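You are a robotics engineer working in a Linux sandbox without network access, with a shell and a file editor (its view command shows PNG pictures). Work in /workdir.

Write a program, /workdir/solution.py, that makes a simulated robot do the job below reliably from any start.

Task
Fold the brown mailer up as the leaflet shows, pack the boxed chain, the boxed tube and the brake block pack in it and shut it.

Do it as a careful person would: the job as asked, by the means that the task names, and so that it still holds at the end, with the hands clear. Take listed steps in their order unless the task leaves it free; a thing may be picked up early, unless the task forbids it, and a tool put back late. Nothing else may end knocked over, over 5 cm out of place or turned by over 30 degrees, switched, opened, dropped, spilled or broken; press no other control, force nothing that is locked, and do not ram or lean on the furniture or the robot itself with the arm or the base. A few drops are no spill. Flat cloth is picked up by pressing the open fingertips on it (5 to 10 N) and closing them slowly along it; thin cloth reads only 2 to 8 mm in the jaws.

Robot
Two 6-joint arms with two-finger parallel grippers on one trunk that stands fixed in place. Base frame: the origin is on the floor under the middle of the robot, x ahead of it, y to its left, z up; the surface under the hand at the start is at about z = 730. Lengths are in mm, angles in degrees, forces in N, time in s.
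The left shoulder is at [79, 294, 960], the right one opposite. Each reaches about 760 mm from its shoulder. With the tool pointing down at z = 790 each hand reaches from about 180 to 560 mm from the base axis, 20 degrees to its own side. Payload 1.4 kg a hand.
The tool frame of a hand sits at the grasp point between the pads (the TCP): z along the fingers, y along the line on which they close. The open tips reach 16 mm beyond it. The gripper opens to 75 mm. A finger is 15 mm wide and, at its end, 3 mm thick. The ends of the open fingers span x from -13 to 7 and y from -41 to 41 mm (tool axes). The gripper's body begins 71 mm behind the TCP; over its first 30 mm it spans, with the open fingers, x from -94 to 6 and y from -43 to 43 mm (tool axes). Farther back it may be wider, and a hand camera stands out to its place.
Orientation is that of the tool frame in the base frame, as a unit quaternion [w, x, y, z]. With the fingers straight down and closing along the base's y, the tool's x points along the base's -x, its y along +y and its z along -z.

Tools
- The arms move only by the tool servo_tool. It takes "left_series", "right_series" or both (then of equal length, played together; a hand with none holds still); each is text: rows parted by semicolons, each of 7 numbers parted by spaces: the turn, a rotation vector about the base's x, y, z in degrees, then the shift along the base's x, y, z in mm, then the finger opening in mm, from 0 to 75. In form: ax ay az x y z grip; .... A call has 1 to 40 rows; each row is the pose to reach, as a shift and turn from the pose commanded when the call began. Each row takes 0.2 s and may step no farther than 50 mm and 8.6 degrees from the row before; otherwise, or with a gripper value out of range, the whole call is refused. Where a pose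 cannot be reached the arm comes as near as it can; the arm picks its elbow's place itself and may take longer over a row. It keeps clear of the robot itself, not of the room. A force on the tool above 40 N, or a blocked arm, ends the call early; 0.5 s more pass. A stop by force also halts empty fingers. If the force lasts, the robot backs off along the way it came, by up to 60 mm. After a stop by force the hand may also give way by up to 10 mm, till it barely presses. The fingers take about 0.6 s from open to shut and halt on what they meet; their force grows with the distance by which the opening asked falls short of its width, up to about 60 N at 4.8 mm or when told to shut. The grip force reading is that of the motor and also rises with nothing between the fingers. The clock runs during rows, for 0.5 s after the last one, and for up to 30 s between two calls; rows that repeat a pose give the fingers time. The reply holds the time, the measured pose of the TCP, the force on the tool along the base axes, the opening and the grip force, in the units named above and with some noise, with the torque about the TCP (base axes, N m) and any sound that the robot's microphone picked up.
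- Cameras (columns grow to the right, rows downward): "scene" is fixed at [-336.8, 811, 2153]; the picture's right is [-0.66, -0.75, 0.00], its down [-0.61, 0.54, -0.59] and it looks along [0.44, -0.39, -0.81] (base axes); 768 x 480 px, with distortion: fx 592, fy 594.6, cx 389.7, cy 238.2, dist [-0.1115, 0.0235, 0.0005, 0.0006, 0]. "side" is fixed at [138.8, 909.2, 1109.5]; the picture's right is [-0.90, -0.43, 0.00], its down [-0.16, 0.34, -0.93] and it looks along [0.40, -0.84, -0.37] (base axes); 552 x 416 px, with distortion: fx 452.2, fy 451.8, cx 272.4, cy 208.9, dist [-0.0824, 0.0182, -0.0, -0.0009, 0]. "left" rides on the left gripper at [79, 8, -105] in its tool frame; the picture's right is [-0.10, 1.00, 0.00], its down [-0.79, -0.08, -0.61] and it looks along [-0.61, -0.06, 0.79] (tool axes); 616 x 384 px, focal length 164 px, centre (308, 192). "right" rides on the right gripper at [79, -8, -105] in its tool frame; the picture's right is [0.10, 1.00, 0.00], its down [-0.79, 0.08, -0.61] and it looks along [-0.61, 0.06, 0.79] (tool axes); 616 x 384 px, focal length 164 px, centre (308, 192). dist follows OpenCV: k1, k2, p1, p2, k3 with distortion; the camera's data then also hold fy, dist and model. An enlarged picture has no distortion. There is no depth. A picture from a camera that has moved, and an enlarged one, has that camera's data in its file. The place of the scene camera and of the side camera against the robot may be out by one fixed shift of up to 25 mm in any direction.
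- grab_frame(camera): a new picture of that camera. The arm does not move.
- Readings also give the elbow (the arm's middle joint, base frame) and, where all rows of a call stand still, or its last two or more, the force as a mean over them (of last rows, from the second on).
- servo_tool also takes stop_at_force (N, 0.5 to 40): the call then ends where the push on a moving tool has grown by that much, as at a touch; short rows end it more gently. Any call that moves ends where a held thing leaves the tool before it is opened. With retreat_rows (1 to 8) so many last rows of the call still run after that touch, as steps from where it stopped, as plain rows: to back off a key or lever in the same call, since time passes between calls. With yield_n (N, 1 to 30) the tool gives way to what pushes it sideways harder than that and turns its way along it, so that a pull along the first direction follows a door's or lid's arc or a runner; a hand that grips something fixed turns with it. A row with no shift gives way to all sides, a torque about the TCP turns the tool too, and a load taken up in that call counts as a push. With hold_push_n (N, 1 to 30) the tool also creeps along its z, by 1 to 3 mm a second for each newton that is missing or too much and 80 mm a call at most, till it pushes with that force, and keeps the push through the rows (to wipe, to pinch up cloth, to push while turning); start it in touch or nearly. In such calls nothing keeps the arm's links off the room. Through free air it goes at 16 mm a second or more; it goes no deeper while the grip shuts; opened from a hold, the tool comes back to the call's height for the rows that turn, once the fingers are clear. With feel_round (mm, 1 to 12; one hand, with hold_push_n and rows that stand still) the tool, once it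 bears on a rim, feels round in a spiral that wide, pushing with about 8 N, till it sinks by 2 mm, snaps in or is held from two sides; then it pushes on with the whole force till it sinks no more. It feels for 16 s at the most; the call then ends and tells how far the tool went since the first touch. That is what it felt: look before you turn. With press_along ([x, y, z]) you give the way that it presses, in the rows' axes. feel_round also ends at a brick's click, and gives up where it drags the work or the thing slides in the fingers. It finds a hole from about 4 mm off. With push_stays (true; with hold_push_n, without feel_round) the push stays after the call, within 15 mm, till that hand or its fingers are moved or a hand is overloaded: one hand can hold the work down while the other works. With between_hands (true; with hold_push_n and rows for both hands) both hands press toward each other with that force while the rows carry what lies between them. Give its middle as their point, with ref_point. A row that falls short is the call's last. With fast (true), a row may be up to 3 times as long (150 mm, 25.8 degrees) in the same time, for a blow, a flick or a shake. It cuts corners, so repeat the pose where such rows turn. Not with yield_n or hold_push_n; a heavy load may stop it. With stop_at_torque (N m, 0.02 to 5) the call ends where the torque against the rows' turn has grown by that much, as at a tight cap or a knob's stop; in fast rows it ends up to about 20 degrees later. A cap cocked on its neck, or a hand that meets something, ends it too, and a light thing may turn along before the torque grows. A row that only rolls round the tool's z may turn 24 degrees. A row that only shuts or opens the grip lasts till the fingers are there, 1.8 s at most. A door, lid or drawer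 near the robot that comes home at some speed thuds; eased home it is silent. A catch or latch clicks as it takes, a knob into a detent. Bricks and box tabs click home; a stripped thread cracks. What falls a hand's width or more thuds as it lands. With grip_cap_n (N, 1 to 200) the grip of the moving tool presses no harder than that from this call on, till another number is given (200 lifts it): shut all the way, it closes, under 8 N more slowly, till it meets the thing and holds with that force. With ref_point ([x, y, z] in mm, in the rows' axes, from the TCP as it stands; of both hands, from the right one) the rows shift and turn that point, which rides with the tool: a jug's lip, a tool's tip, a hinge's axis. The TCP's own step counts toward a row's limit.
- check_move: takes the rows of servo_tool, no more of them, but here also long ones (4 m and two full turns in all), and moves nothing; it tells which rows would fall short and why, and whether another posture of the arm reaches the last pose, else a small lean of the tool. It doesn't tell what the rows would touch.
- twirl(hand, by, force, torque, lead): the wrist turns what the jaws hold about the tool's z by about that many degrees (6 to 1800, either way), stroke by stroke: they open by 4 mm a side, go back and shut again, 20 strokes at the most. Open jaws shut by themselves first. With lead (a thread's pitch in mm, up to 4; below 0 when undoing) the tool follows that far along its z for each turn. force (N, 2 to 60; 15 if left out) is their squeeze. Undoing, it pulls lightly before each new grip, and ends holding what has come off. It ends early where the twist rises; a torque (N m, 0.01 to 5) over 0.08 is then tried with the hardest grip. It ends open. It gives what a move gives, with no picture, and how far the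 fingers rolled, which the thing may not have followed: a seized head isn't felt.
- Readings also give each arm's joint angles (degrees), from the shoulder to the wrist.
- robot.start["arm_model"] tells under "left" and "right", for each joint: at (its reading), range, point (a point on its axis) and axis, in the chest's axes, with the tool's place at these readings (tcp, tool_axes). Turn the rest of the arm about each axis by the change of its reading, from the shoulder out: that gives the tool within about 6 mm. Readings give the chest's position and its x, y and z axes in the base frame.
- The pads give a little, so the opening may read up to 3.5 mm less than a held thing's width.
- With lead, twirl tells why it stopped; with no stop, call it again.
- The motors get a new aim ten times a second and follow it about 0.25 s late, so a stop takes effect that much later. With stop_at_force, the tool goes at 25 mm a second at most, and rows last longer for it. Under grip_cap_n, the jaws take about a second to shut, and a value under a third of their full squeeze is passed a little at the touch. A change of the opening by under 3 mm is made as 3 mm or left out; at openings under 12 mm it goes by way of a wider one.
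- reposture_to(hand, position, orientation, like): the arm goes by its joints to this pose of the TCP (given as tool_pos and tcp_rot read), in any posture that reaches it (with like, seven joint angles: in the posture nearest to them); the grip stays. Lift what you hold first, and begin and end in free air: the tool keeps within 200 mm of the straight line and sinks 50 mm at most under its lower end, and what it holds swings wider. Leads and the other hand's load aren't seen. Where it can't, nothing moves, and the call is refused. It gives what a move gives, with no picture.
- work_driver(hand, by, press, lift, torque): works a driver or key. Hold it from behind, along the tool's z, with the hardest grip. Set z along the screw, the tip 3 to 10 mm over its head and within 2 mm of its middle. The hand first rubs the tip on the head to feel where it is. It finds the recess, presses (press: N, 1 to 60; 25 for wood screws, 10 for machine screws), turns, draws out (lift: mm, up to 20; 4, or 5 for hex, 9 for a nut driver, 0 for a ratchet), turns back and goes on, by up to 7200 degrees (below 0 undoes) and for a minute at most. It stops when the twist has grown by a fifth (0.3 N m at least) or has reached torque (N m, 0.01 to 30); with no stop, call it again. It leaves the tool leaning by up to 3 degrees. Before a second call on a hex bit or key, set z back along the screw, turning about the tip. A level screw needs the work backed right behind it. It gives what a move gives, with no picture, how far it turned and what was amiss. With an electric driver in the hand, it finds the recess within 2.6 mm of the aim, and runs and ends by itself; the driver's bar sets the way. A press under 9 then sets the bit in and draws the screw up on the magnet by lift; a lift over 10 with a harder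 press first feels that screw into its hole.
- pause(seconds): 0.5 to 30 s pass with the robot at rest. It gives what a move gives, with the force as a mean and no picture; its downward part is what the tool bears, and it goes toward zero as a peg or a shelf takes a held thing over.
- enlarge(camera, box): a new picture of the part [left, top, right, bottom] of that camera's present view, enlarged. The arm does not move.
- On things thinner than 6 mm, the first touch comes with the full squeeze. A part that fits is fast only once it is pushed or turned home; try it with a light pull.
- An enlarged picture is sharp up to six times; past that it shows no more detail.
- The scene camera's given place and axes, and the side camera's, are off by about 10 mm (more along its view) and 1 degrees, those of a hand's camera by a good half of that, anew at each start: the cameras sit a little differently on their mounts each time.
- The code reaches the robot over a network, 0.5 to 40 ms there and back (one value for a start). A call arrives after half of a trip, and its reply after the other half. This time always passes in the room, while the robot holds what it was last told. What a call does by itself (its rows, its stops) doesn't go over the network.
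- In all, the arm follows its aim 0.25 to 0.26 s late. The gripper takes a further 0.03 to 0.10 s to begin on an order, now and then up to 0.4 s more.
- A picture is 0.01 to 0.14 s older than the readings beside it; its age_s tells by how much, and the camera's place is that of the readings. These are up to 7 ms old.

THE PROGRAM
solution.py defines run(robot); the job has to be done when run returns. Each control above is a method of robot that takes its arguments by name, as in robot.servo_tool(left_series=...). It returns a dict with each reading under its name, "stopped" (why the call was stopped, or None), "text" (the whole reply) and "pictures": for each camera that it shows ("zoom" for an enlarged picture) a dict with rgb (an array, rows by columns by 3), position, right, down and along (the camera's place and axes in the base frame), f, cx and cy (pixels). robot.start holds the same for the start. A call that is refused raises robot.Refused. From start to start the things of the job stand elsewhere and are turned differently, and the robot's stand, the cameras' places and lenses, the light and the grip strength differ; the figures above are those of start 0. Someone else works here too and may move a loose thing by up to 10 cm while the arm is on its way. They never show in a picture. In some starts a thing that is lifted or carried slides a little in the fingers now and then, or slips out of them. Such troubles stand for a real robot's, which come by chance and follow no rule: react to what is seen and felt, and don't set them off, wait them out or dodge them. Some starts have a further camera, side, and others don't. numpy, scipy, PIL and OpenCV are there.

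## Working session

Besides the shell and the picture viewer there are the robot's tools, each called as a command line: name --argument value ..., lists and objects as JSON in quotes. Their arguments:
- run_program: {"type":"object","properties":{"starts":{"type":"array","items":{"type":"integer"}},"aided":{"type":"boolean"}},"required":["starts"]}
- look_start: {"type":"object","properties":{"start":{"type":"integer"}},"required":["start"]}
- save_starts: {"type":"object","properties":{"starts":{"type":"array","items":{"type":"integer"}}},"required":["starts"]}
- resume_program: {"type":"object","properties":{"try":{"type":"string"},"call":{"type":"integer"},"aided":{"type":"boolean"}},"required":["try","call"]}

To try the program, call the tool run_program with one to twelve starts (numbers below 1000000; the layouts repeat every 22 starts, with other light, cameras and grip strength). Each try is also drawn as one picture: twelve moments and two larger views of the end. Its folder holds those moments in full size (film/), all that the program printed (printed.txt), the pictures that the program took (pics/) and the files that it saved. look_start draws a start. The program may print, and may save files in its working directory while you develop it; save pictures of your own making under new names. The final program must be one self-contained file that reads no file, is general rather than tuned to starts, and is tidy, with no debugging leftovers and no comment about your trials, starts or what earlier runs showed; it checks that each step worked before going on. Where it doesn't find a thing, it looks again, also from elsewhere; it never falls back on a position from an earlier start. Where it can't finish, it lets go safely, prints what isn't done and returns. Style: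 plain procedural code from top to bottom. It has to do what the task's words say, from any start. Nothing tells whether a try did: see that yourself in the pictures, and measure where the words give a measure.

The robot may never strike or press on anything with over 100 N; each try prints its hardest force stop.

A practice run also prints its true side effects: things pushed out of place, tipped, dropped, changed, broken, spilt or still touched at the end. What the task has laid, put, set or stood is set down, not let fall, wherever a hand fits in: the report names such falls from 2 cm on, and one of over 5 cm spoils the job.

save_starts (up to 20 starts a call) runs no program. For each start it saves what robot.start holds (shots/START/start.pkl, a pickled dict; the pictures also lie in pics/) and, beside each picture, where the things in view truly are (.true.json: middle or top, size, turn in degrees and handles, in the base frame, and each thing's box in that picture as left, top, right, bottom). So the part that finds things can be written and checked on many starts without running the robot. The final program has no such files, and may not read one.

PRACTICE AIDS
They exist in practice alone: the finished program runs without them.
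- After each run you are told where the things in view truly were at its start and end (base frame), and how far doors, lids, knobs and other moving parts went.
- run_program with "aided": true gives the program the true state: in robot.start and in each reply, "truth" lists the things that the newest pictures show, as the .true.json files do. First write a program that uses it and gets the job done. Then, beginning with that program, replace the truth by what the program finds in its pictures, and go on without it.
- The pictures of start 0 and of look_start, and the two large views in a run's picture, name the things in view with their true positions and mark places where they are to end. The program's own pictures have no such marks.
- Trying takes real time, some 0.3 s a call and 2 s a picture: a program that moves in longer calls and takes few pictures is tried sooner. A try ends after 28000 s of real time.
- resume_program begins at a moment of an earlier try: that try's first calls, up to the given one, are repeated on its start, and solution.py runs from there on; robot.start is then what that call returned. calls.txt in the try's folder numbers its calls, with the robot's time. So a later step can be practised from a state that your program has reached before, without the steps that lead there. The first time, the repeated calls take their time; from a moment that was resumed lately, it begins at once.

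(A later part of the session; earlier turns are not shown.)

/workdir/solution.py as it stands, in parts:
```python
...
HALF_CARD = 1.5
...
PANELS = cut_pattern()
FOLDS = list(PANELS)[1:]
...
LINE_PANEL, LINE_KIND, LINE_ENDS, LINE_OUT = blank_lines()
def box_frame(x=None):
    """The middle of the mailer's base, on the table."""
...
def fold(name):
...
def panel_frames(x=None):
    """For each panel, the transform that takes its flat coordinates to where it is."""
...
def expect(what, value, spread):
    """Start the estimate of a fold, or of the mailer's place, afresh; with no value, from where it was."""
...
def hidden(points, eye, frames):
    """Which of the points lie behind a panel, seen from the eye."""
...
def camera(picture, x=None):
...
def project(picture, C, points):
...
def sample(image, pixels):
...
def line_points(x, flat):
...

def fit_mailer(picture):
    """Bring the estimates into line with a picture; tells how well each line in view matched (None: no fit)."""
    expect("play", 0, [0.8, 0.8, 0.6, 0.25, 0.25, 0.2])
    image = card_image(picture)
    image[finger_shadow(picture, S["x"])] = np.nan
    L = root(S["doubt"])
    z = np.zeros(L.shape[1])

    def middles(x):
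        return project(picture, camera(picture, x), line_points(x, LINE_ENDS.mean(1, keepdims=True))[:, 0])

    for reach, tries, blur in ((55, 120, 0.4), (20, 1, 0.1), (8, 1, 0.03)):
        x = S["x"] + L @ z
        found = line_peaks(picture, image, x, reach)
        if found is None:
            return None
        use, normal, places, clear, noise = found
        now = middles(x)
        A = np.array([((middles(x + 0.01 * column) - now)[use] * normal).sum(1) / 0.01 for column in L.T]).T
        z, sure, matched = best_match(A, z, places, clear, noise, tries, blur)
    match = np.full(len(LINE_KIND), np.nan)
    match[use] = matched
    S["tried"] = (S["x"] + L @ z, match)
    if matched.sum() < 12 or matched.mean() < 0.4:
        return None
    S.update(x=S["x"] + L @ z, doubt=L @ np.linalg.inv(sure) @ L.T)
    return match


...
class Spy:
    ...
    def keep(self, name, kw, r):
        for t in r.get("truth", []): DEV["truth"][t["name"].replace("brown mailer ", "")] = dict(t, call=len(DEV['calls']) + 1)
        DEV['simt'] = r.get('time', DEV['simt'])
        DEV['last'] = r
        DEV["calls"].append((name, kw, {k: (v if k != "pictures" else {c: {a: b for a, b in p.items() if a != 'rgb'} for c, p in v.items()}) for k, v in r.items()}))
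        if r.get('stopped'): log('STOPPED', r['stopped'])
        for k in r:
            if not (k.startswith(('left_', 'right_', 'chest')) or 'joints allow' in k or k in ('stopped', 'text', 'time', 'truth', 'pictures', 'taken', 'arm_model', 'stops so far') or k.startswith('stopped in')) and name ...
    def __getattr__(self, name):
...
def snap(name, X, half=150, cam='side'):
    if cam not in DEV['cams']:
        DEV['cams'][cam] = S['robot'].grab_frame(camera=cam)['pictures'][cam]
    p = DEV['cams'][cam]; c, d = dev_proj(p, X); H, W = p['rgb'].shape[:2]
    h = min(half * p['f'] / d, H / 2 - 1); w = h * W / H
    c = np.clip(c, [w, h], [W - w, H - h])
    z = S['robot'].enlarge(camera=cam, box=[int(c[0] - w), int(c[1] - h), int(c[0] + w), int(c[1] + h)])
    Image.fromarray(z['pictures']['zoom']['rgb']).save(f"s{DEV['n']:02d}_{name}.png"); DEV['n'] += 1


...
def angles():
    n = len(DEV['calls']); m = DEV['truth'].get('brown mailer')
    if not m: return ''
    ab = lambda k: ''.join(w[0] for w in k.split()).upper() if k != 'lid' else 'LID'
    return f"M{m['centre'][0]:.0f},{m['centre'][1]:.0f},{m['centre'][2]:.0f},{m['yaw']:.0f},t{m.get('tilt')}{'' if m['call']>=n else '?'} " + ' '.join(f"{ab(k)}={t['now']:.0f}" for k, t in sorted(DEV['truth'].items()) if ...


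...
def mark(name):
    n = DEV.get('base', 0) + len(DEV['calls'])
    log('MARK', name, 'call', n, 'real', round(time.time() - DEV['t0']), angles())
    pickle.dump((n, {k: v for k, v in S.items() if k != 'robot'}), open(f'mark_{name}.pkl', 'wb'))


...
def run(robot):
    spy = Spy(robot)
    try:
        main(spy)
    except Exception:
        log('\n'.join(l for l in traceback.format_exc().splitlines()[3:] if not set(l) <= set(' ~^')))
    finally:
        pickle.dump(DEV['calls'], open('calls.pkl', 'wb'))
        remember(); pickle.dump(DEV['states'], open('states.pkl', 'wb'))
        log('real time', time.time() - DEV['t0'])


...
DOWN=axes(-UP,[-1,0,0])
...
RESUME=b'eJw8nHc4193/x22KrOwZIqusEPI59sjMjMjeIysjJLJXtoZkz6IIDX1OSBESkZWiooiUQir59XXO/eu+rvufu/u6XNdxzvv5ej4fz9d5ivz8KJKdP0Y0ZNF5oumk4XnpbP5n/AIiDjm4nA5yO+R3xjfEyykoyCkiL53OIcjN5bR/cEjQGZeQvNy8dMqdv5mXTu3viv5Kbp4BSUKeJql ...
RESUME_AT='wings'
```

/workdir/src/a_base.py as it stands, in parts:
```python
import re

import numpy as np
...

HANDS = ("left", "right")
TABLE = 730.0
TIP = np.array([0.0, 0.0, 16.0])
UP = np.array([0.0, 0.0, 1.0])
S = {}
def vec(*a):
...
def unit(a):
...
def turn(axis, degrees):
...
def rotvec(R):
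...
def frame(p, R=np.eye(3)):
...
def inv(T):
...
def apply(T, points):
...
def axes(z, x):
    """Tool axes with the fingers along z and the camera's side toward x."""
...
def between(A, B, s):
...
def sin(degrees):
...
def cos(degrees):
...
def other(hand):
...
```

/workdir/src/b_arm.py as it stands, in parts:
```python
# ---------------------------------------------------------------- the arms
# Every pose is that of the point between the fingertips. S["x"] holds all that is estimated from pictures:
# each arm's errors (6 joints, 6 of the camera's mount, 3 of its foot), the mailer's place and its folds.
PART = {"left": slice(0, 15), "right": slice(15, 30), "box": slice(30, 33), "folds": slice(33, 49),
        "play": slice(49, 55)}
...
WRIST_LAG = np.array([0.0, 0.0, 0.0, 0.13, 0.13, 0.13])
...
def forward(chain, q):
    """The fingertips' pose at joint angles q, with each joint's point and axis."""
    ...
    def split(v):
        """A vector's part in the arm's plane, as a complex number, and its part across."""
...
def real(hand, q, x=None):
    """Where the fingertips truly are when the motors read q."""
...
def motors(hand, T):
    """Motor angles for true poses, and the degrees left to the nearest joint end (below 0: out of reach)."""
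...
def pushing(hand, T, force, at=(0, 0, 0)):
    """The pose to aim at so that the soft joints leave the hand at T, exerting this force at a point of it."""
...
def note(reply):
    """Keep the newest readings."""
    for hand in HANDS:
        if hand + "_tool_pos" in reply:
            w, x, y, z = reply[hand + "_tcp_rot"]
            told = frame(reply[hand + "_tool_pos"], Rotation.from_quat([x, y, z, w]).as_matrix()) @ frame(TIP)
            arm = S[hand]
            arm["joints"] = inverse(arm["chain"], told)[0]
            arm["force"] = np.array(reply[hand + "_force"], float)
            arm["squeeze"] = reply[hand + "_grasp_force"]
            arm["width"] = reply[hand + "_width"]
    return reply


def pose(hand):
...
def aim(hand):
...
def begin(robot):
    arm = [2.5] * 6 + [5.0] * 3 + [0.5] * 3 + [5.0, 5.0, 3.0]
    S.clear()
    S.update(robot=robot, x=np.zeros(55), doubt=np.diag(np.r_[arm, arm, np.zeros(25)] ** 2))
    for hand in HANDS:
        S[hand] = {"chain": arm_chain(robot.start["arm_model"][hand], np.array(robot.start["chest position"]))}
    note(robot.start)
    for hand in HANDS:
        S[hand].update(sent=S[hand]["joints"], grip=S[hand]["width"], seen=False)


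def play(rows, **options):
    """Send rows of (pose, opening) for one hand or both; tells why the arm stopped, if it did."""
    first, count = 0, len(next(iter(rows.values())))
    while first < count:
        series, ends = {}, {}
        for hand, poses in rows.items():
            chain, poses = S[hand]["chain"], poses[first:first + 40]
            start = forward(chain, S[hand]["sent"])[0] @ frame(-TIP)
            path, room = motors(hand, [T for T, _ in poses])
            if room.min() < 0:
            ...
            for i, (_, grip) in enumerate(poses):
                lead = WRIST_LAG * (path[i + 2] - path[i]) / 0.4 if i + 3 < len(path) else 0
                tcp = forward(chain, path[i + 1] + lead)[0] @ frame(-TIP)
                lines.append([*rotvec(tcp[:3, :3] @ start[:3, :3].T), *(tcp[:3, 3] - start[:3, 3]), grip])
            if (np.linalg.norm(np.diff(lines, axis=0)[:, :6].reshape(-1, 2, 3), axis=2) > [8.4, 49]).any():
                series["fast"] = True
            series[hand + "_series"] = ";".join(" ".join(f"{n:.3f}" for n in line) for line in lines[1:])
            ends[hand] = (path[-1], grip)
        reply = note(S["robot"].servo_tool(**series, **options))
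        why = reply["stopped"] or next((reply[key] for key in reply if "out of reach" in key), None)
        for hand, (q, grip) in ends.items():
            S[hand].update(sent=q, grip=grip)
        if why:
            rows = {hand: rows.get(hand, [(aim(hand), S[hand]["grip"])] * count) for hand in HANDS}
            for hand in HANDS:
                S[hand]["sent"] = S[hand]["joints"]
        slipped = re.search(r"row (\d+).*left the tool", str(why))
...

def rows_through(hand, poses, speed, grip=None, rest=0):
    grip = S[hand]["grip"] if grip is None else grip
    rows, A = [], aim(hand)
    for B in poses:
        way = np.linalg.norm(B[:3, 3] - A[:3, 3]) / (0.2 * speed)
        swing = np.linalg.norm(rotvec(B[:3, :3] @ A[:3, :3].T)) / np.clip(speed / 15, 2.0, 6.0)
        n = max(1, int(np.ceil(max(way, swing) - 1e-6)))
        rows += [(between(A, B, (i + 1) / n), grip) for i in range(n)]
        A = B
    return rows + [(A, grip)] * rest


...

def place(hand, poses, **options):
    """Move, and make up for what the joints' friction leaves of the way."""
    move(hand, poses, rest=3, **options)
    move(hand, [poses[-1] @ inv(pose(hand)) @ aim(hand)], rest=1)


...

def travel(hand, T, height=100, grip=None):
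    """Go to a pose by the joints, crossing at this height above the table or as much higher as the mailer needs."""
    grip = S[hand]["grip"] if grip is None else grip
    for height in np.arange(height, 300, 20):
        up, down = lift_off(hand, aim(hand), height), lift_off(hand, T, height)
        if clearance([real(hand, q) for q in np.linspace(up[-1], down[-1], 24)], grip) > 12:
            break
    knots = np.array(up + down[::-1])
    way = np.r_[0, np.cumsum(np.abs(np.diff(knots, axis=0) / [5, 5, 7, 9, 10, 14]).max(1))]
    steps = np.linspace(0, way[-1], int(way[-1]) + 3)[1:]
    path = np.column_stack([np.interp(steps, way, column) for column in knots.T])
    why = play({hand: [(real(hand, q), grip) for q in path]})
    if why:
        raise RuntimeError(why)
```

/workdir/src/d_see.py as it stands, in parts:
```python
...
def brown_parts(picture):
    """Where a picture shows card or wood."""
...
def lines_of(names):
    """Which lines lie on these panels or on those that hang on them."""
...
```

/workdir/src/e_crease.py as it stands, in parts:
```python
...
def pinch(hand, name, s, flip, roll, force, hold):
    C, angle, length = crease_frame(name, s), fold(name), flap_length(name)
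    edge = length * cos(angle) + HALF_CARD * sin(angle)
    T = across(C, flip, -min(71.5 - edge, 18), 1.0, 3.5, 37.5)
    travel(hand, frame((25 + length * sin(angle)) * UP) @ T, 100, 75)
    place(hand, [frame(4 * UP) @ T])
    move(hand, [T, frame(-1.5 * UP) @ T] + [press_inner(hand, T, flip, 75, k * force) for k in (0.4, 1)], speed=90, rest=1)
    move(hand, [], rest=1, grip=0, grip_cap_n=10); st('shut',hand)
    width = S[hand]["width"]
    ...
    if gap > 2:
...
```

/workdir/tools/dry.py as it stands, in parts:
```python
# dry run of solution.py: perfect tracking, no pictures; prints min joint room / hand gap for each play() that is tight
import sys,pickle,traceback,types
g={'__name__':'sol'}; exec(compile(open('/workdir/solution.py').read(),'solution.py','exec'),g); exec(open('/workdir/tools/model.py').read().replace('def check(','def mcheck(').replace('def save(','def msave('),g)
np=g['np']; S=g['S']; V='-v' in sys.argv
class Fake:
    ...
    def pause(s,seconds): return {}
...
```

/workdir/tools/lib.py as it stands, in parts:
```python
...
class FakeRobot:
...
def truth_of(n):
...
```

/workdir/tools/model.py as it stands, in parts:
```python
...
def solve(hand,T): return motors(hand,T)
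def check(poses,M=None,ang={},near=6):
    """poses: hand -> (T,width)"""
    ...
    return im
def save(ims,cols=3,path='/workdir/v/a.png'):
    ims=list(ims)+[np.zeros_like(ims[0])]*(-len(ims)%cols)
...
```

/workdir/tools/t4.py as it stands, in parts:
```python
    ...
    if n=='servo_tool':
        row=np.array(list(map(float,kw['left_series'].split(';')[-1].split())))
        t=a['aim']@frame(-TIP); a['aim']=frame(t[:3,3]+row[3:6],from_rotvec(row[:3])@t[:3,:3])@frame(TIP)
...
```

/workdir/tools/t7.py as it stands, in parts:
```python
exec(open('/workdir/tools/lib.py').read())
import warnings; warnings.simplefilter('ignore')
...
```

```bash
cd /workdir; git init -q 2>/dev/null; printf 'runs\nshots\npics\nv\nstart0\n' > .gitignore; git add -A >/dev/null 2>&1; git -c user.name=a -c user.email=a@b commit -qm ctx7 2>&1 | tail -1
mv src/g_lid.py src/i_lid.py; mv src/f_walls.py src/g_walls.py; rm src/e_crease.py
python3 - <<'E'
s=open('/workdir/src/b_arm.py').read()
s=s.replace('''    """Send rows of (pose, opening) for one hand or both; tells why the arm stopped, if it did."""''','''    """Send rows of (pose, opening)."""''')
a=s.index('def play'); b=s.index('def rows_through')
s=s[:a]+'''def play(hand, rows, **options):
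    """Send rows of (pose, opening) to an arm."""
    arm, first = S[hand], 0
    joints, room = motors(hand, [T for T, _ in rows])
    if room.min() < 0:
        raise RuntimeError(f"the {hand} hand does not reach {rows[room.argmin()][0][:3, 3].round()}")
    while first < len(rows):
        start = forward(arm["chain"], arm["sent"])[0] @ frame(-TIP)
        path, lines = [arm["sent"], *joints[first:first + 40]], [np.zeros(7)]
        for i, (_, grip) in enumerate(rows[first:first + 40]):
            lead = WRIST_LAG * (path[i + 2] - path[i]) / 0.4 if i + 2 < len(path) else 0
            tcp = forward(arm["chain"], path[i + 1] + lead)[0] @ frame(-TIP)
            lines.append([*rotvec(tcp[:3, :3] @ start[:3, :3].T), *(tcp[:3, 3] - start[:3, 3]), np.clip(grip, 0, 75)])
        series = {hand + "_series": ";".join(" ".join(f"{n:.3f}" for n in line) for line in lines[1:])}
        if (np.linalg.norm(np.diff(lines, axis=0)[:, :6].reshape(-1, 2, 3), axis=2) > [8.4, 49]).any():
            series["fast"] = True
        reply = note(S["robot"].servo_tool(**series, **options))
        arm.update(sent=path[-1], grip=lines[-1][6])
        why = reply["stopped"] or next((reply[key] for key in reply if "out of reach" in key), None)
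        let_go = re.search(r"row (\\d+).*left the tool", str(why))
        if why:
            for each in HANDS:
                S[each]["sent"] = S[each]["joints"]
            if arm["holding"] or not let_go:
                raise RuntimeError(why)
        first += max(int(let_go[1]) - 1, 1) if let_go else 40


def move(hand, poses, speed=150, grip=None, rest=0, **options):
    """Go through the poses in straight lines, and stay for some rows."""
    grip = S[hand]["grip"] if grip is None else grip
    rows, A = [], aim(hand)
    for B in poses:
        way = np.linalg.norm(B[:3, 3] - A[:3, 3]) / (0.2 * speed)
        swing = np.linalg.norm(rotvec(B[:3, :3] @ A[:3, :3].T)) / np.clip(speed / 15, 2.0, 6.0)
        n = max(1, int(np.ceil(max(way, swing) - 1e-6)))
        rows += [(between(A, B, (i + 1) / n), grip) for i in range(n)]
        A = B
    play(hand, rows + [(A, grip)] * rest, **options)


def wait(seconds):
    note(S["robot"].pause(seconds=seconds))


'''+s[s.index('def place'):]
s=s.replace("def travel(hand, T, height=100, grip=None):","def travel(hand, T, height=100, grip=None, rest=0):")
s=s.replace('''    why = play({hand: [(real(hand, q), grip) for q in path]})
    if why:
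        raise RuntimeError(why)
''','''    play(hand, [(real(hand, q), grip) for q in path] + [(T, grip)] * rest)


def park(hand):
    s = 1 if hand == "left" else -1
    T = frame([290, s * 420, TABLE + 200], turn(UP, s * 25) @ DOWN)
    if np.linalg.norm((aim(hand) - T)[:3, 3]) > 40:
        travel(hand, T, 190)


def roomiest(hand, choices, poses):
    """The choice whose poses leave the joints the most room."""
    return max(choices, key=lambda choice: min(motors(hand, poses(choice))[1].min(), 25))


def back_off(hand):
    """Let go of what the hand holds and draw it back."""
    S[hand]["holding"] = False
    for poses, grip in (([pose(hand)], S[hand]["grip"]), ([], min(S[hand]["width"] + 18, 75))):
        with contextlib.suppress(RuntimeError):
            move(hand, poses, grip=grip, rest=1, grip_cap_n=200)
    for back in (50, 25):
        with contextlib.suppress(RuntimeError):
            return move(hand, [aim(hand) @ frame([0, 0, -back])], speed=60)
''')
s=s.replace("seen=False)","seen=False, holding=False)")
s=s.replace('''            arm["width"] = reply[hand + "_width"]
''','''            arm["width"] = reply[hand + "_width"]
    S["clicks"] += str(reply.get("heard")).count("click")
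''').replace("S.update(robot=robot, x","S.update(robot=robot, clicks=0, x")
open('/workdir/src/b_arm.py','w').write(s)
s=open('/workdir/src/a_base.py').read()
s=s.replace("import re\n","import contextlib\nimport re\n").replace('''HANDS = ("left", "right")''','''LEFT, RIGHT = HANDS = ("left", "right")''').replace("S = {}","DOWN = np.diag([-1.0, 1.0, -1.0])\nS = {}")
open('/workdir/src/a_base.py','w').write(s)
E
cat > src/e_look.py <<'E'
# ---------------------------------------------------------------- looking round
MAP_X, MAP_Y = np.arange(150, 800, 5.0), np.arange(-150, 650, 5.0)
FROM_ABOVE = [(0, -10, 160, 10), (0, 0, 210, 20)]


def over(u, v, z, tilt=0.0, lean=0.0, roll=0.0):
    """A pose at the mailer with the camera toward its front, the hand tilted to the front and leaning to its right."""
    R = turn([0, 1, 0], lean) @ turn([1, 0, 0], tilt) @ turn(UP, roll) @ axes(-UP, [0, -1, 0])
    return box_frame() @ frame([u, v, z], R)


def facing(hand, point, distance, tilt=0.0, lean=0.0, roll=0.0):
    """A pose in reach whose camera looks at the point, from about this far and from the side of the arm's foot."""
    foot = S[hand]["chain"]["knots"][0]
    outward = unit((point - foot) * [1, 1, 0])
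    R = axes(UP, outward) @ turn([0, 1, 0], -tilt) @ turn([1, 0, 0], lean) @ turn(UP, roll) @ DOWN
    tip = point - R @ (vec(79, 0, -121) + distance * vec(-0.22, 0, 0.975))
    tip[2] = max(tip[2], TABLE + 85)
    easy = vec(*(foot + (310 + 2.5 * tilt) * outward)[:2], min(tip[2], TABLE + 230))
    poses = [frame(tip + k * (easy - tip), R) for k in np.linspace(0, 1, 21)]
    return poses[np.argmax(np.minimum(motors(hand, poses)[1], 12))]


def look(hand, views=FROM_ABOVE, folds=None, drift=(6, 6, 3), grip=75):
    """Find the mailer anew, and the given folds between their bounds, from the first view that shows them."""
    folds = folds or {}
    middle = apply(box_frame(), [0, 30, 20])
    for view in [*views, None, None]:
        T = over(*view) if view else facing(hand, middle, 380, np.random.uniform(5, 25), 0, np.random.uniform(-30, 30))
        if motors(hand, T)[1] < 2:
            continue
        travel(hand, T, 100, grip, rest=2)
        picture, before = photo(hand), box_frame()[:3, 3]
        expect("box", None, drift)
        if not fit_mailer(picture, ~lines_of(folds)):
            continue
        for name, bounds in folds.items():
            scan_fold(picture, name, *bounds)
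        if np.linalg.norm(box_frame()[:3, 3] - before) < 35 and (not folds or fit_mailer(picture)):
            return picture
    raise RuntimeError("the mailer is not to be seen")


def calibrate(hand):
    """Learn an arm's errors from views of the flat blank."""
    fits = []
    for i, view in enumerate([(330, 15, 0, 0), (240, 0, 0, 0), (240, 5, 0, 80), (250, 5, 33, 0), (240, 5, 0, -80),
                              (250, 5, -33, 0), (260, 42, 0, 0), (240, 25, 0, 40), (230, 25, 0, -40)]):
        travel(hand, facing(hand, apply(box_frame(), [0, 30, 0]), *view), 85, 75, rest=2)
        fits.append(fit_mailer(photo(hand)))
        if i and not S[hand].get("tips seen"):
            S[hand]["tips seen"] = see_fingertips(hand)
    if sum(fits) < 5 or not S[hand]["tips seen"]:
        raise RuntimeError(f"the {hand} camera does not show the blank and the fingers well")


def map_table(pictures):
    """Where the table's near edge runs, and how far each place on the table is from the things that stand on it."""
    grid = np.stack(np.meshgrid(MAP_X, MAP_Y, [TABLE], indexing="ij"), -1)[:, :, 0]
    foreign = np.zeros(grid.shape[:2], bool)
    for picture in pictures:
        brown, green = brown_parts(picture)[:160], picture["rgb"][:160, :, 1]
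        brown &= green > 0.55 * np.median(green[brown])
        rest = cv2.morphologyEx((~brown).astype(np.float32), cv2.MORPH_OPEN, np.ones((3, 3)))
        foreign |= sample(rest, project(picture, camera(picture), grid)) > 0.5
    S["edge"] = np.median((foreign * MAP_X[:, None])[MAP_X < 420][:, (MAP_Y > 100) & (MAP_Y < 450)].max(0))
    foreign[MAP_X < S["edge"] + 25] = False
    S["free"] = 5 * cv2.distanceTransform((~foreign).astype(np.uint8), cv2.DIST_L2, 5)


def free_space(points):
    """The least distance from these points to the things on the table."""
    i, j = (np.searchsorted(axis[:-1], np.asarray(points)[..., k]) for k, axis in enumerate((MAP_X, MAP_Y)))
    return S["free"][i, j].min()


def survey():
    """Find the blank, learn both arms' errors from it, and map the table."""
    expect("box", [410, 150, -90], [100, 100, 50])
    park(RIGHT)
    pictures = []
    for x, tilt in ((290, -5), (400, 28)):
        travel(LEFT, frame([x, 190, TABLE + 240], turn([0, 1, 0], -tilt) @ DOWN), 190, 75, rest=2)
        pictures.append(photo(LEFT, [0, 0, 616, 384]))
    if not any(fit_mailer(picture, True, 252, 180) for picture in pictures):
        look(LEFT, [], drift=(100, 100, 50))
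    calibrate(LEFT)
    park(LEFT)
    calibrate(RIGHT)
    park(RIGHT)
    map_table(pictures)
E
cat > src/f_crease.py <<'E'
# ---------------------------------------------------------------- creasing the blank with the left hand
KEPT = 0.6  # the share of a fold that the card keeps when it has been held for some seconds


def crease_frame(name, s):
    """On a crease, s from the blank's middle line: y leads out along the flat flap, z out of its parent."""
    parent, point, way, _ = PANELS[name]
    return panel_frames()[parent] @ frame(point + s * np.abs(way[[1, 0, 2]]), np.column_stack([np.cross(way, UP), way, UP]))


def flap_length(name):
    _, point, way, outline = PANELS[name]
    return ((outline - point[:2]) @ way[:2]).max()


def across(C, flip, y, z, lean, shift=0.0):
    """Jaws across a crease, leaning outward; their middle lies shift outward of the point y, z."""
    return C @ frame([0, y, z], turn([1, 0, 0], -lean)) @ frame([0, shift, 0], axes(-UP, [flip, 0, 0]))


def faces(C, flip, angle, reach, tilt=0.0):
    """Holding a flap by its faces, at this reach from its crease."""
    return across(C, flip, reach * cos(angle), reach * sin(angle), 90 - angle) @ frame(0, turn([0, 1, 0], tilt))


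def stance(name, angles):
    """A place on a crease, over the table, and a side for the camera, from which the hand reaches these angles."""
    places = {"front wall": (45, -45), "back ear": (84,), "inner wall": (0,)}[" ".join(name.split()[-2:])]
    creases = [crease_frame(name, s) for s in places]
    creases = [C for C in creases if C[0, 3] > S["edge"] + 10] or [max(creases, key=lambda C: C[0, 3])]
    return roomiest(LEFT, [(C, flip) for C in creases for flip in (1, -1)], lambda c: [faces(*c, a, 38) for a in angles])


def shut_on_card(hand):
    move(hand, [], grip=0, rest=1)
    if not 1 < S[hand]["width"] < 12:
        raise RuntimeError("the fingers missed the card")
    S[hand]["holding"] = True


def take(hand, T, opening=30, back=45):
    travel(hand, T @ frame([0, 0, -back]), 110, opening)
    place(hand, [T])
    shut_on_card(hand)


def release(hand, opening=30, back=45):
    S[hand]["holding"] = False
    move(hand, [pose(hand)], rest=1)
    move(hand, [], grip=opening, rest=1)
    move(hand, [aim(hand) @ frame([0, 0, -back])])


def press_inner(T, flip, width, force):
    return pushing(LEFT, T, -force * UP, [0, flip * width / 2, 0])


def pinch(name, force):
    """Lift a flat flap: one finger presses beside its crease, and the other rolls its edge up."""
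    (C, flip), angle, length = stance(name, (86, 118)), fold(name), flap_length(name)
    edge = length * cos(angle) + HALF_CARD * sin(angle)
    T = across(C, flip, -min(71.5 - edge, 18), 1.0, 3.5, 37.5)
    travel(LEFT, frame((25 + length * sin(angle)) * UP) @ T, 100, 75)
    place(LEFT, [frame(4 * UP) @ T])
    move(LEFT, [T, frame(-1.5 * UP) @ T] + [press_inner(T, flip, 75, k * force) for k in (0.4, 1)], speed=90, rest=1)
    move(LEFT, [], rest=1, grip=0, grip_cap_n=10)
    width = S[LEFT]["width"]
    gap = width - edge
    if gap > 2:
        rows = []
        for k in np.linspace(0, 1, 7)[1:]:
            less = max(gap - 3, 0) * k
            T = across(C, flip, -gap + (gap - 4) * k, 1.0, 3.5 - 34 * k, (width - less) / 2)
            rows.append((press_inner(T, flip, width - less, force), width - 3.2 - 3.1 * int(less / 3.1 + 0.3)))
        play(LEFT, [row for row in rows if motors(LEFT, row[0])[1] > 0] or rows, grip_cap_n=200)
        wait(8)
    T = pose(LEFT)
    move(LEFT, [frame(4 * UP) @ T @ frame([0, -flip * 4, 0]), across(C, flip, -12, 40, -10, 37.5)], grip=75, grip_cap_n=200)
    expect(name, angle + 12, 8)


def grab(name, C, flip, lean):
    """Get the outer finger under a raised flap and take it by its faces; tells how far from the crease."""
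    angle, length = fold(name), flap_length(name)
    edge = length * vec(cos(angle), sin(angle)) + 2.5 * vec(sin(angle), -cos(angle))
    up = vec(sin(lean), cos(lean))
    depth = min(22, (apply(C, [0, *edge])[2] - TABLE - 3) / cos(lean))
    under = edge - depth * up
    travel(LEFT, across(C, flip, *(under + [8, 0] + 45 * up), lean, -18), 100, 36)
    place(LEFT, [across(C, flip, *(under + [k, 0]), lean, -18) for k in (8, 0)], speed=100)
    held = across(C, flip, *((length - depth) * up), lean)
    rows = [(between(across(C, flip, *under, lean, -w / 2), held, k), w) for w, k in ((28, 0), (20, 0), (14, 0.2), (9, 0.6))]
    play(LEFT, rows + [(held, 9)] * 2)
    shut_on_card(LEFT)
    return length - depth


def bend(name, lean, top):
    """Take a flap by its faces and hold it folded over."""
    C, flip = stance(name, (90 - lean, top))
    while top > 80 and motors(LEFT, faces(C, flip, top, 40))[1] < 5:
        top -= 3
    while lean > 20 and motors(LEFT, across(C, flip, 85, 45, lean, -18))[1] < 3:
        lean -= 2
    reach = grab(name, C, flip, lean)
    move(LEFT, [faces(C, flip, a, reach) for a in np.linspace(90 - lean, top, 10)], rest=1)
    wait(8)
    move(LEFT, [faces(C, flip, a, reach) for a in np.linspace(top, KEPT * top + 3, 6)], rest=1)
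    release(LEFT)
    expect(name, KEPT * top, 8)


def overfold(name, angle, lean=22):
    """Squeeze a raised flap over toward a finger that holds its parent down."""
    (C, flip), inside = stance(name, (87, 90 + lean)), flap_length(name) - 7

    def jaws(k, width):
        return across(C, flip, -inside, 1.0, -3 - (lean - 3) * k, width / 2)

    def pressed(k, width):
        return press_inner(jaws(k, width), flip, width, 15), width

    out = frame(12 * C[:3, 1])
    travel(LEFT, frame(70 * UP) @ out @ jaws(0, 75), 100, 75)
    place(LEFT, [frame(8 * UP) @ out @ jaws(0, 75), frame(4 * UP) @ jaws(0, 75)], speed=100)
    last = (inside * sin(angle) + HALF_CARD * (1 + cos(angle))) / sin(angle - lean)
    squeeze = [pressed(1, w) for w in np.linspace(75, last, 12)]
    play(LEFT, [(frame(-z * UP) @ jaws(0, 75), 75) for z in (0, 1.5, 3)] + [pressed(0, 75)] * 2
         + [pressed(k, 75) for k in np.linspace(0, 1, 9)] + squeeze[:1] + squeeze + squeeze[-1:])
    wait(12)
    away = ((0, 0, 1), (0, 4, 1), (5, 12, 0.8), (10, 35, 0.6), (10, 70, 0.4))
    play(LEFT, squeeze[::-2] + squeeze[:1] + [(frame(z * UP + y * C[:3, 1]) @ jaws(k, 75), 75) for y, z, k in away])
    expect(name, KEPT * (angle - 4), 8)


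def ear_grip(name, angle, flip):
    """Holding an ear of the raised front wall from its top edge."""
    C = crease_frame(name, -100)
    return C @ frame(0, turn([1, 0, 0], angle)) @ frame([0, 38, 0], axes([-np.sign(C[2, 0]), 0, 0], [0, flip, 0]))


def turn_ear(name, top):
    angles = np.linspace(fold(name), top, 14)
    flip = roomiest(LEFT, (1, -1), lambda f: [ear_grip(name, a, f) for a in angles])
    take(LEFT, ear_grip(name, angles[0], flip))
    move(LEFT, [ear_grip(name, a, flip) for a in angles], rest=1)
    wait(12)
    move(LEFT, [ear_grip(name, a, flip) for a in np.linspace(top, KEPT * top + 3, 6)], rest=1)
    release(LEFT)
    expect(name, KEPT * (top - 6), 8)


def footprint():
    """Points along the edges of the mailer's panels."""
    return line_points(S["x"], LINE_ENDS).reshape(-1, 3)


def carry(goal, lift=8, opening=30):
    """Take the mailer by its front wall to a place (x, y, turn), keeping it off the things on the table."""
    middle = frame([0, 60, 0])
    here, there = box_frame() @ middle, frame([*goal[:2], TABLE], turn(UP, goal[2])) @ middle
    points = footprint()

    def shifts(detour):
        return [frame([-detour * min(2 * sin(180 * k), 1), 0, 0]) @ between(here, there, k) @ inv(here)
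                for k in np.linspace(0, 1, 13)]

    def poses(choice):
        s, flip, tilt = choice
        return [shift @ faces(crease_frame("front wall", s), flip, fold("front wall"), 38, tilt) for shift in way]

    def space(way, beyond):
        swept = np.vstack([apply(shift, points) for shift in way[1:-1]])
        return free_space(np.vstack([swept[swept[:, 0] > beyond], here[:3, 3]]))

    way = max((shifts(detour) for detour in (0, 25, 50, 75, 100)), key=lambda way: min(space(way, 630), 20))
    lift = lift if space(way, 0) > 10 else 55
    path = poses(roomiest(LEFT, [(s * f, f, t) for t in (0, -20, 20) for s in (30, -30) for f in (1, -1)], poses))
    take(LEFT, path[0], opening)
    move(LEFT, [frame(lift * UP) @ T for T in path], speed=90)
    place(LEFT, path[-1:], speed=90)
    expect("box", goal, [8, 8, 3])
    release(LEFT, opening)


def tip_over(side, angle):
    """Tip the blank by its front wall, so that the table bends the flaps on that side."""
    s = -1 if side == LEFT else 1
    C, pivot = crease_frame("front wall", 0), box_frame() @ frame([s * 98.3, 0, HALF_CARD])

    def poses(flip):
        upright = inv(pivot) @ faces(C, flip, 90, 36, -20 * s * flip)
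        return [faces(C, flip, fold("front wall"), 36, -20 * s * flip)] + [
            pivot @ frame(0, turn([0, s, 0], a)) @ upright for a in np.linspace(0, angle, 12)]

    path = poses(roomiest(LEFT, (1, -1), poses))
    take(LEFT, path[0])
    move(LEFT, path, rest=1)
    wait(8)
    move(LEFT, path[::-1], rest=1)
    release(LEFT)
    for part, share in ((" outer wall", 0.52), (" back ear", 0.4), (" lid wing", 0.3)):
        expect(side + part, max(fold(side + part), share * angle), 8)
    for name in (side + " wall top", side + " inner wall", "back wall", "lid"):
        expect(name, None, 4)


def raise_side(side, top):
    """Crease a side's outer wall, and the two folds above it, by holding its inner wall."""
    outer, between_walls, inner = (side + part for part in (" outer wall", " wall top", " inner wall"))
    lean = 30 + fold(outer) + fold(between_walls)
    C, flip = stance(inner, (90 - lean, 150 - lean))
    reach, foot = grab(inner, C, flip, lean), crease_frame(outer, 0)

    def held(wall, rest):
        point = sum(length * vec(cos(a), sin(a)) for length, a in ((61, wall), (6.7, wall + rest / 2), (reach, wall + rest)))
        return across(foot, flip, *point, 90 - wall - rest)

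    move(LEFT, [held(*a) for a in np.linspace((fold(outer), 60 - fold(outer)), (top, 42), 12)], speed=60, rest=1)
    wait(10)
    move(LEFT, [held(*a) for a in np.linspace((top, 42), (KEPT * top + 2, 27), 6)], rest=1)
    release(LEFT)
    for name, angle in ((outer, KEPT * top), (between_walls, 12), (inner, 14)):
        expect(name, angle, 8)


def work_fold(name, least, step, tries=3, views=FROM_ABOVE):
    """Repeat a step, looking after each, till a fold rests at this angle or more."""
    for attempt in range(tries):
        before = fold(name)
        if before >= least:
            break
        try:
            step(attempt)
        except RuntimeError as trouble:
            print(f"{name}: {trouble}")
            back_off(LEFT)
        look(LEFT, views, {name: (before - 10, 112)})
    return fold(name) >= least


def need(done, what):
    if not done:
        raise RuntimeError(what)


def bring_to(goal, slack, **options):
    """Carry the mailer to a place unless it lies within this slack of it (mm, and half as many degrees)."""
    for _ in range(3):
        miss = S["x"][PART["box"]] - goal
        if np.hypot(*miss[:2]) < slack and abs((miss[2] + 180) % 360 - 180) < slack / 2:
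            return
        try:
            carry(goal, **options)
        except RuntimeError as trouble:
            print(f"carrying the mailer: {trouble}")
            back_off(LEFT)
        expect("front wall", None, 3)
        look(LEFT)


def raise_flap(name, force, lean):
    """Bring a flap that may still lie flat to where it stands up."""
    for _ in range(2):
        work_fold(name, 15, lambda attempt: pinch(name, force + 2 * attempt), 5)
        if work_fold(name, 45, lambda attempt: bend(name, lean, 117), 2):
            return
    raise RuntimeError(f"the {name} does not come up")


def creasing_place():
    return vec(max(S["edge"] + 68, 350), 300, -90)


def crease_front():
    look(LEFT)
    raise_flap("front wall", 24, 38)
    bring_to(creasing_place(), 20)
    work_fold("front wall", 60, lambda attempt: bend("front wall", 35, 120))
    need(work_fold("front wall", 75, lambda attempt: overfold("front wall", 150), 2) or fold("front wall") > 66,
         "the front wall does not stay up")
    for side in HANDS:
        ear = side + " front ear"
        bring_to(creasing_place(), 25)
        need(work_fold(ear, 83, lambda attempt: turn_ear(ear, 155 + 5 * attempt)) or fold(ear) > 72, f"the {ear} springs back")


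def crease_sides():
    for side in HANDS:
        bring_to(creasing_place(), 30)
        need(work_fold(side + " outer wall", 18, lambda attempt: tip_over(side, 65)), f"the {side} side does not come up")
    for side in HANDS:
        ear = side + " back ear"
        bring_to(creasing_place(), 30)
        raise_flap(ear, 16, 30)
        need(work_fold(ear, 83, lambda attempt: overfold(ear, 157 + 4 * attempt)) or fold(ear) > 72, f"the {ear} springs back")
    for side in HANDS:
        work_fold(side + " outer wall", 41, lambda attempt: raise_side(side, 80), 2)
E
cat > src/z_dev.py <<'E'


# ---------------------------------------------------------------- dev helpers
import pickle, time, traceback, sys, warnings
from PIL import Image
warnings.simplefilter('ignore')
np.set_printoptions(precision=1, suppress=True, linewidth=200)
DEV = dict(n=0, calls=[], truth={}, t0=time.time(), simt=0, base=0, said={}, merits=[], k=0, states={})
L, R = HANDS
ab = lambda k: ''.join(w[0] for w in k.split()).upper() if k != 'lid' else 'LID'
I_ = lambda a: ','.join(str(round(x)) for x in a)
ncall = lambda: DEV['base'] + len(DEV['calls'])


def log(*a, file='log.txt'):
    for name in {file, 'trace.txt'}:
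        with open(name, "a") as f: f.write(f"[{ncall()} {DEV['simt']:.0f}s] " + ' '.join(map(str, a)) + '\n')


def print(*a): log('PRINT', *a)


def remember():
    DEV['states'][ncall()] = pickle.dumps((ncall(), {k: v for k, v in S.items() if k not in ('robot', 'free')}))


def where():
    names = [f.name for f in traceback.extract_stack() if f.filename.endswith('solution.py')]
    return '>'.join([n for n in names if n not in ('run', 'main', 'call', 'where', 'play', 'move', '<lambda>', 'work_fold', 'fit_mailer', 'wrapped', '<genexpr>')][-2:])


def st(t, h=L, file='log.txt'):
    M = box_frame(); T = inv(M) @ pose(h); now = angles().split(); old = DEV['said']; key = lambda a: a.split('=')[0] if '=' in a else 'M'
    new = [a for a in now if old.get(key(a)) != a]; old.update({key(a): a for a in now})
    log(t, h[0], '@' + I_(T[:3, 3]), 'z' + I_(np.degrees(np.arcsin(T[:2, 2]))), 'F' + I_(S[h]['force'] @ M[:3, :3]), f"w{S[h]['width']} g{S[h]['squeeze']:.0f}", *new, file=file)


class Spy:
    def __init__(self, robot):
        self.r = robot; self.start = robot.start; self.Refused = robot.Refused
        self.keep("start", {}, robot.start); DEV['calls'].clear()
        DEV['cams'] = dict(robot.start.get('pictures', {}))
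    def keep(self, name, kw, r):
        for t in r.get("truth", []): DEV["truth"][t["name"].replace("brown mailer ", "")] = dict(t, call=len(DEV['calls']) + 1)
        DEV['simt'] = r.get('time', DEV['simt'])
        DEV['last'] = r
        DEV["calls"].append((name, kw, {k: v for k, v in r.items() if k not in ("pictures", "text")}))
        if r.get('stopped'): log('STOPPED', where(), r['stopped'])
        for k in r:
            if not (k.startswith(('left_', 'right_', 'chest')) or 'joints allow' in k or k in ('stopped', 'text', 'time', 'truth', 'pictures', 'taken', 'arm_model', 'stops so far') or k.startswith('stopped in')) and name not in ('check_move', 'enlarge', 'start', 'grab_frame'): log('NOTE', k, r[k])
    def __getattr__(self, name):
        def call(**kw):
            remember()
            r = getattr(self.r, name)(**kw); self.keep(name, kw, r)
            if name in ('servo_tool', 'pause'):
                DEV['hand'] = R if 'right_series' in kw else L if 'left_series' in kw else DEV.get('hand', L)
                c = S['clicks']; note(r); S['clicks'] = c; st(where(), DEV['hand'], 'trace.txt')
            return r
        return call


def dev_proj(p, X):
    d = np.array(X) - p['position']
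    x = d @ p['right'] / (d @ p['along']); y = d @ p['down'] / (d @ p['along'])
    k = p.get('dist', [0] * 5); r2 = x * x + y * y; s = 1 + k[0] * r2 + k[1] * r2 * r2
    return np.array([p['cx'] + p['f'] * x * s, p['cy'] + p.get('fy', p['f']) * y * s]), d @ p['along']


def snap(name, X=(0, 0, 40), half=150, cam='side'):
    if cam not in DEV['cams']:
        DEV['cams'][cam] = S['robot'].grab_frame(camera=cam)['pictures'][cam]
    p = DEV['cams'][cam]; c, d = dev_proj(p, apply(box_frame(), X)); H, W = p['rgb'].shape[:2]
    h = min(half * p['f'] / d, H / 2 - 1); w = h * W / H
    c = np.clip(c, [w, h], [W - w, H - h])
    z = S['robot'].enlarge(camera=cam, box=[int(c[0] - w), int(c[1] - h), int(c[0] + w), int(c[1] + h)])
    Image.fromarray(z['pictures']['zoom']['rgb']).save(f"s{DEV['n']:02d}_{name}.png"); DEV['n'] += 1


def true_box():
    m = DEV['truth']['brown mailer']
    return frame([m['centre'][0], m['centre'][1], TABLE], turn(UP, m['yaw']))


def angles():
    n = len(DEV['calls']); m = DEV['truth'].get('brown mailer')
    if not m: return ''
    return f"M{m['centre'][0]:.0f},{m['centre'][1]:.0f},{m['yaw']:.0f}{',t%d' % m['tilt'] if m.get('tilt') else ''}{'' if m['call']>=n else '?'} " + ' '.join(f"{ab(k)}={t['now']:.0f}" for k, t in sorted(DEV['truth'].items()) if 'now' in t and t['call'] >= n and (abs(t['now']) > 1.5 or ab(k) in DEV['said']))


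def dev_merit(p, im, x, w, m, inner=merit):
    v = inner(p, im, x, w, m); DEV['merits'].append(f'{m.sum():.0f}/{len(m)}:{v:.2f}'); return v
merit = dev_merit


def dev_fit(p, *a, inner=fit_mailer):
    x0, d0 = S['x'].copy(), S['doubt'].copy(); DEV['merits'].clear(); ok = inner(p, *a); T = DEV['truth']; n = len(DEV['calls'])
    if not p.get('kept'):
        p['kept'] = 1; q = dict(p, rgb=cv2.imencode('.png', p['rgb'])[1])
        pickle.dump(dict(p=q, x=x0, doubt=d0, truth=T, chain=S[p['hand']]['chain'], call=n, args=a), open(f"look{ncall():04d}.pkl", 'wb'))
    m = T.get('brown mailer'); err = S['x'][30:33] - ([*m['centre'][:2], m['yaw']] if m else 0); err[2] = (err[2] + 180) % 360 - 180
    changed = [f"{ab(k)}={fold(k):.0f}" for k, v in zip(FOLDS, DEV.get('folds', np.zeros(16))) if abs(fold(k) - v) > 1.5]; DEV['folds'] = S['x'][33:49].copy()
    bad = [f"!{ab(k)}{fold(k):.0f}/{T[k]['now']:.0f}" for k in FOLDS if k in T and T[k]['call'] >= n - 1 and abs(T[k]['now'] - fold(k)) > 5]
    log('fit', where().replace('>dev_fit', ''), p['hand'][0], 'ok' if ok else 'FAILED', *DEV['merits'], ('err' if m else 'at') + I_(err), *changed, *bad)
    return ok
fit_mailer = dev_fit


def mark(name):
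    log('MARK', name, 'real', round(time.time() - DEV['t0']), angles())
    pickle.dump((ncall(), {k: v for k, v in S.items() if k != 'robot'}), open(f'mark_{name}.pkl', 'wb'))


def resume(robot):
    import base64, zlib
    n, state = pickle.loads(zlib.decompress(base64.b64decode(RESUME)))
    S.clear(); S.update(state); S['robot'] = robot; DEV['base'] = n; c = S['clicks']; note(robot.start); S['clicks'] = c


def overlay(picture, x=None):
    x = S['x'] if x is None else x
    im = picture['rgb'].astype(np.float32); im = np.clip(im * 150 / np.median(im[:200, :, 0]), 0, 255).astype(np.uint8)
    C = camera(picture, x); X = line_points(x, LINE_ENDS); hid = hidden(X.mean(1), C[:3, 3], panel_frames(x))
    for p in project(picture, C, X)[~hid]:
        if abs(p).max() > 3000: continue
        a, b = p[0] * .75 + p[1] * .25, p[0] * .25 + p[1] * .75
        cv2.line(im, tuple((a * 16).round().astype(int).tolist()), tuple((b * 16).round().astype(int).tolist()), (0, 255, 255), 1, cv2.LINE_AA, 4)
    return im


def main(robot):
    resume(robot) if RESUME_AT else begin(robot)
    for name in STAGES.split(','):
        globals()[name](); mark(name)
        if name == 'survey':
            log('edge', S['edge'], S['x'][:15], S['x'][15:30]); Image.fromarray(np.clip(S['free'][::-1, ::-1] * 3, 0, 255).astype(np.uint8)).save('map.png')


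def run(robot):
    spy = Spy(robot)
    try:
        main(spy)
    except Exception:
        log('FAIL ' + ' | '.join(l.strip() for l in traceback.format_exc().splitlines()[5:] if not set(l) <= set(' ~^') and 'File' not in l)[-400:])
    finally:
        pickle.dump(DEV['calls'], open('calls.pkl', 'wb'))
        remember(); pickle.dump((DEV['states'], S.get('free')), open('states.pkl', 'wb'))
        log('real time', round(time.time() - DEV['t0']))
E
cat > tools/build.py <<'E'
import sys,glob,base64,zlib,pickle
parts=sorted(glob.glob('/workdir/src/*.py'))+[a for a in sys.argv[1:] if a.endswith('.py')]
txt='\n\n'.join(open(p).read() for p in parts)
res=None
for a in sys.argv[1:]:
    if '=' in a: txt+='\n'+a+'\n'
    elif ':' in a:
        run,name=a.split(':'); run,_,st=run.partition('_'); d=glob.glob(f'/workdir/runs/{int(run):03d}_start{st or "*"}')[0]
        if name.isdigit():
            states,free=pickle.load(open(f'{d}/states.pkl','rb')); n,s=pickle.loads(states[int(name)]); s['free']=free; b=pickle.dumps((n,s))
        else: b=open(f'{d}/mark_{name}.pkl','rb').read()
        res=name
        txt+='\nRESUME=%r\n'%base64.b64encode(zlib.compress(b))
        print('resume',d.split('/')[-1],pickle.loads(b)[0])
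    elif not a.endswith('.py'): txt+='\nSTAGES=%r\n'%a
txt+='\nRESUME_AT=%r\n'%res
open('/workdir/solution.py','w').write(txt)
compile(txt,'solution.py','exec')
E
cat > tools/drylib.py <<'E'
# dry run: perfect tracking, no pictures; ROOM collects min joint room per primitive
exec(open('/workdir/tools/lib.py').read())
exec(open('/workdir/tools/model.py').read().replace('def check(','def mcheck(').replace('def save(','def msave('))
ROOM={}; GAPS=True
def where():
    names=[f.name for f in traceback.extract_stack() if '/src/' in f.filename]
    return '>'.join([n for n in names if n not in ('run','main','play','move','<lambda>','work_fold','place','raise_flap','bring_to')][1:3])
def play(h,P,**o):
    w=where(); q,room=motors(h,[T for T,_ in P]); ROOM[w]=min(ROOM.get(w,99),round(room.min())); DEV['rows']=DEV.get('rows',0)+len(P)+2.5
    if GAPS:
        cs=[mcheck({h:P[j],other(h):(aim(other(h)),S[other(h)]['grip'])}) for j in sorted(set(list(range(0,len(P),5))+[len(P)-1]))]
        ROOM['GAP '+w]=min(ROOM.get('GAP '+w,99),min(int(c.split('GAP')[1]) for c in cs)-18)
        if any('PLATE' in c for c in cs): ROOM['PLATE '+w]=0
    S[h].update(sent=q[-1],joints=q[-1],grip=P[-1][1],width=68 if o.get('grip_cap_n')==10 and 'pinch' in w else max(P[-1][1],2.2))
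def fit_mailer(*a): return True
def photo(h,box=None): return dict(hand=h)
def scan_fold(*a): pass
def see_fingertips(h): return True
def wait(t): DEV['rows']=DEV.get('rows',0)+5*t
EDGE_X=[240,350,165,335,270,270,220,265,215,235,235,230,230,210,200,240,240,255,205,185]
def map_table(p): S['free']=np.full((len(MAP_X),len(MAP_Y)),99.)
def tight(n=6):
    r={k:v for k,v in ROOM.items() if v<n}; ROOM.clear(); return r
import builtins; print=builtins.print
E
cat > tools/d1.py <<'E'
exec(open('/workdir/tools/drylib.py').read())
for n in map(int,sys.argv[1:]) if sys.argv[1:] else range(20):
    begin(FakeRobot(n)); m=truth_of(n)['brown mailer']; S['edge']=EDGE_X[n]; DEV['rows']=0
    def fit_mailer(*a):
        if len(a)>2: expect('box',[*m['centre'][:2],m['yaw']],1)
        return True
    try: survey(); crease_front(); crease_sides()
    except RuntimeError as e: print(e)
    print(n,round(DEV['rows']*.2),tight())
E
echo 'import builtins; print=builtins.print' >> tools/lib.py; time python3 tools/d1.py
```

```text
bash: line 497: git: command not found
0 466 {'park>travel': 3, 'bend>grab': 2, 'raise_side>grab': 4}
1 442 {'park>travel': 2, 'look>travel': -18, 'bend>grab': -32, 'bend': -37, 'bend>release': -34, 'overfold>travel': 2, 'tip_over': 1, 'raise_side>grab': -38, 'raise_side': -30, 'raise_side>release': 2}
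2 463 {'park>travel': 4, 'bend>grab': 2, 'carry>take': -6, 'raise_side>grab': 4}
3 466 {'look>travel': 5, 'pinch>travel': 5, 'pinch': 5, 'bend>grab': 0, 'bend': 3, 'bend>release': 3, 'raise_side>grab': -7}
4 461 {'park>travel': 4, 'bend>grab': 2, 'carry>take': -4, 'raise_side>grab': 4}
5 464 {'park>travel': 2, 'bend>grab': 2, 'raise_side>grab': 4}
6 467 {'park>travel': 2, 'bend>grab': 2, 'PLATE bend>grab': 0, 'bend': 5, 'raise_side>grab': 4}
7 467 {'bend>grab': 2, 'carry>take': -18, 'carry': 2, 'carry>release': 2, 'raise_side>grab': 4}
8 468 {'PLATE calibrate>travel': 0, 'bend>grab': 2, 'PLATE bend>grab': 0, 'PLATE bend': 0, 'PLATE bend>release': 0, 'PLATE look>travel': 0, 'raise_side>grab': 4}
9 465 {'park>travel': 3, 'bend>grab': 2, 'PLATE bend>grab': 0, 'raise_side>grab': 4}
10 471 {'bend>grab': 2, 'PLATE bend>grab': 0, 'PLATE bend': 0, 'carry>take': -17, 'carry': 3, 'raise_side>grab': 4}
11 470 {'travel': 5, 'bend>grab': 2, 'PLATE bend>grab': 0, 'PLATE bend': 0, 'PLATE bend>release': 0, 'PLATE look>travel': 0, 'PLATE carry>take': 0, 'PLATE carry': 0, 'raise_side>grab': 4}
12 467 {'bend>grab': 2, 'PLATE bend>grab': 0, 'PLATE bend': 0, 'raise_side>grab': 4}
13 463 {'park>travel': 4, 'bend>grab': 2, 'raise_side>grab': 4}
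14 467 {'park>travel': 5, 'bend>grab': 2, 'carry>take': 4, 'carry': 2, 'carry>release': 2, 'raise_side>grab': 4}
15 467 {'park>travel': 5, 'bend>grab': 2, 'raise_side>grab': 4}
16 469 {'park>travel': 2, 'travel': 5, 'bend>grab': 2, 'raise_side>grab': 4}
17 463 {'park>travel': 3, 'bend>grab': 2, 'raise_side>grab': 4}
18 471 {'park>travel': 4, 'PLATE calibrate>travel': 0, 'look>travel': 4, 'bend>grab': 1, 'carry>take': 1, 'carry': -1, 'carry>release': -1, 'raise_side>grab': 4}
19 468 {'bend>grab': 2, 'carry>take': -10, 'carry': 2, 'carry>release': 2, 'raise_side>grab': 4}
real	2m5.871s
user	2m5.594s
sys	0m0.276s
```

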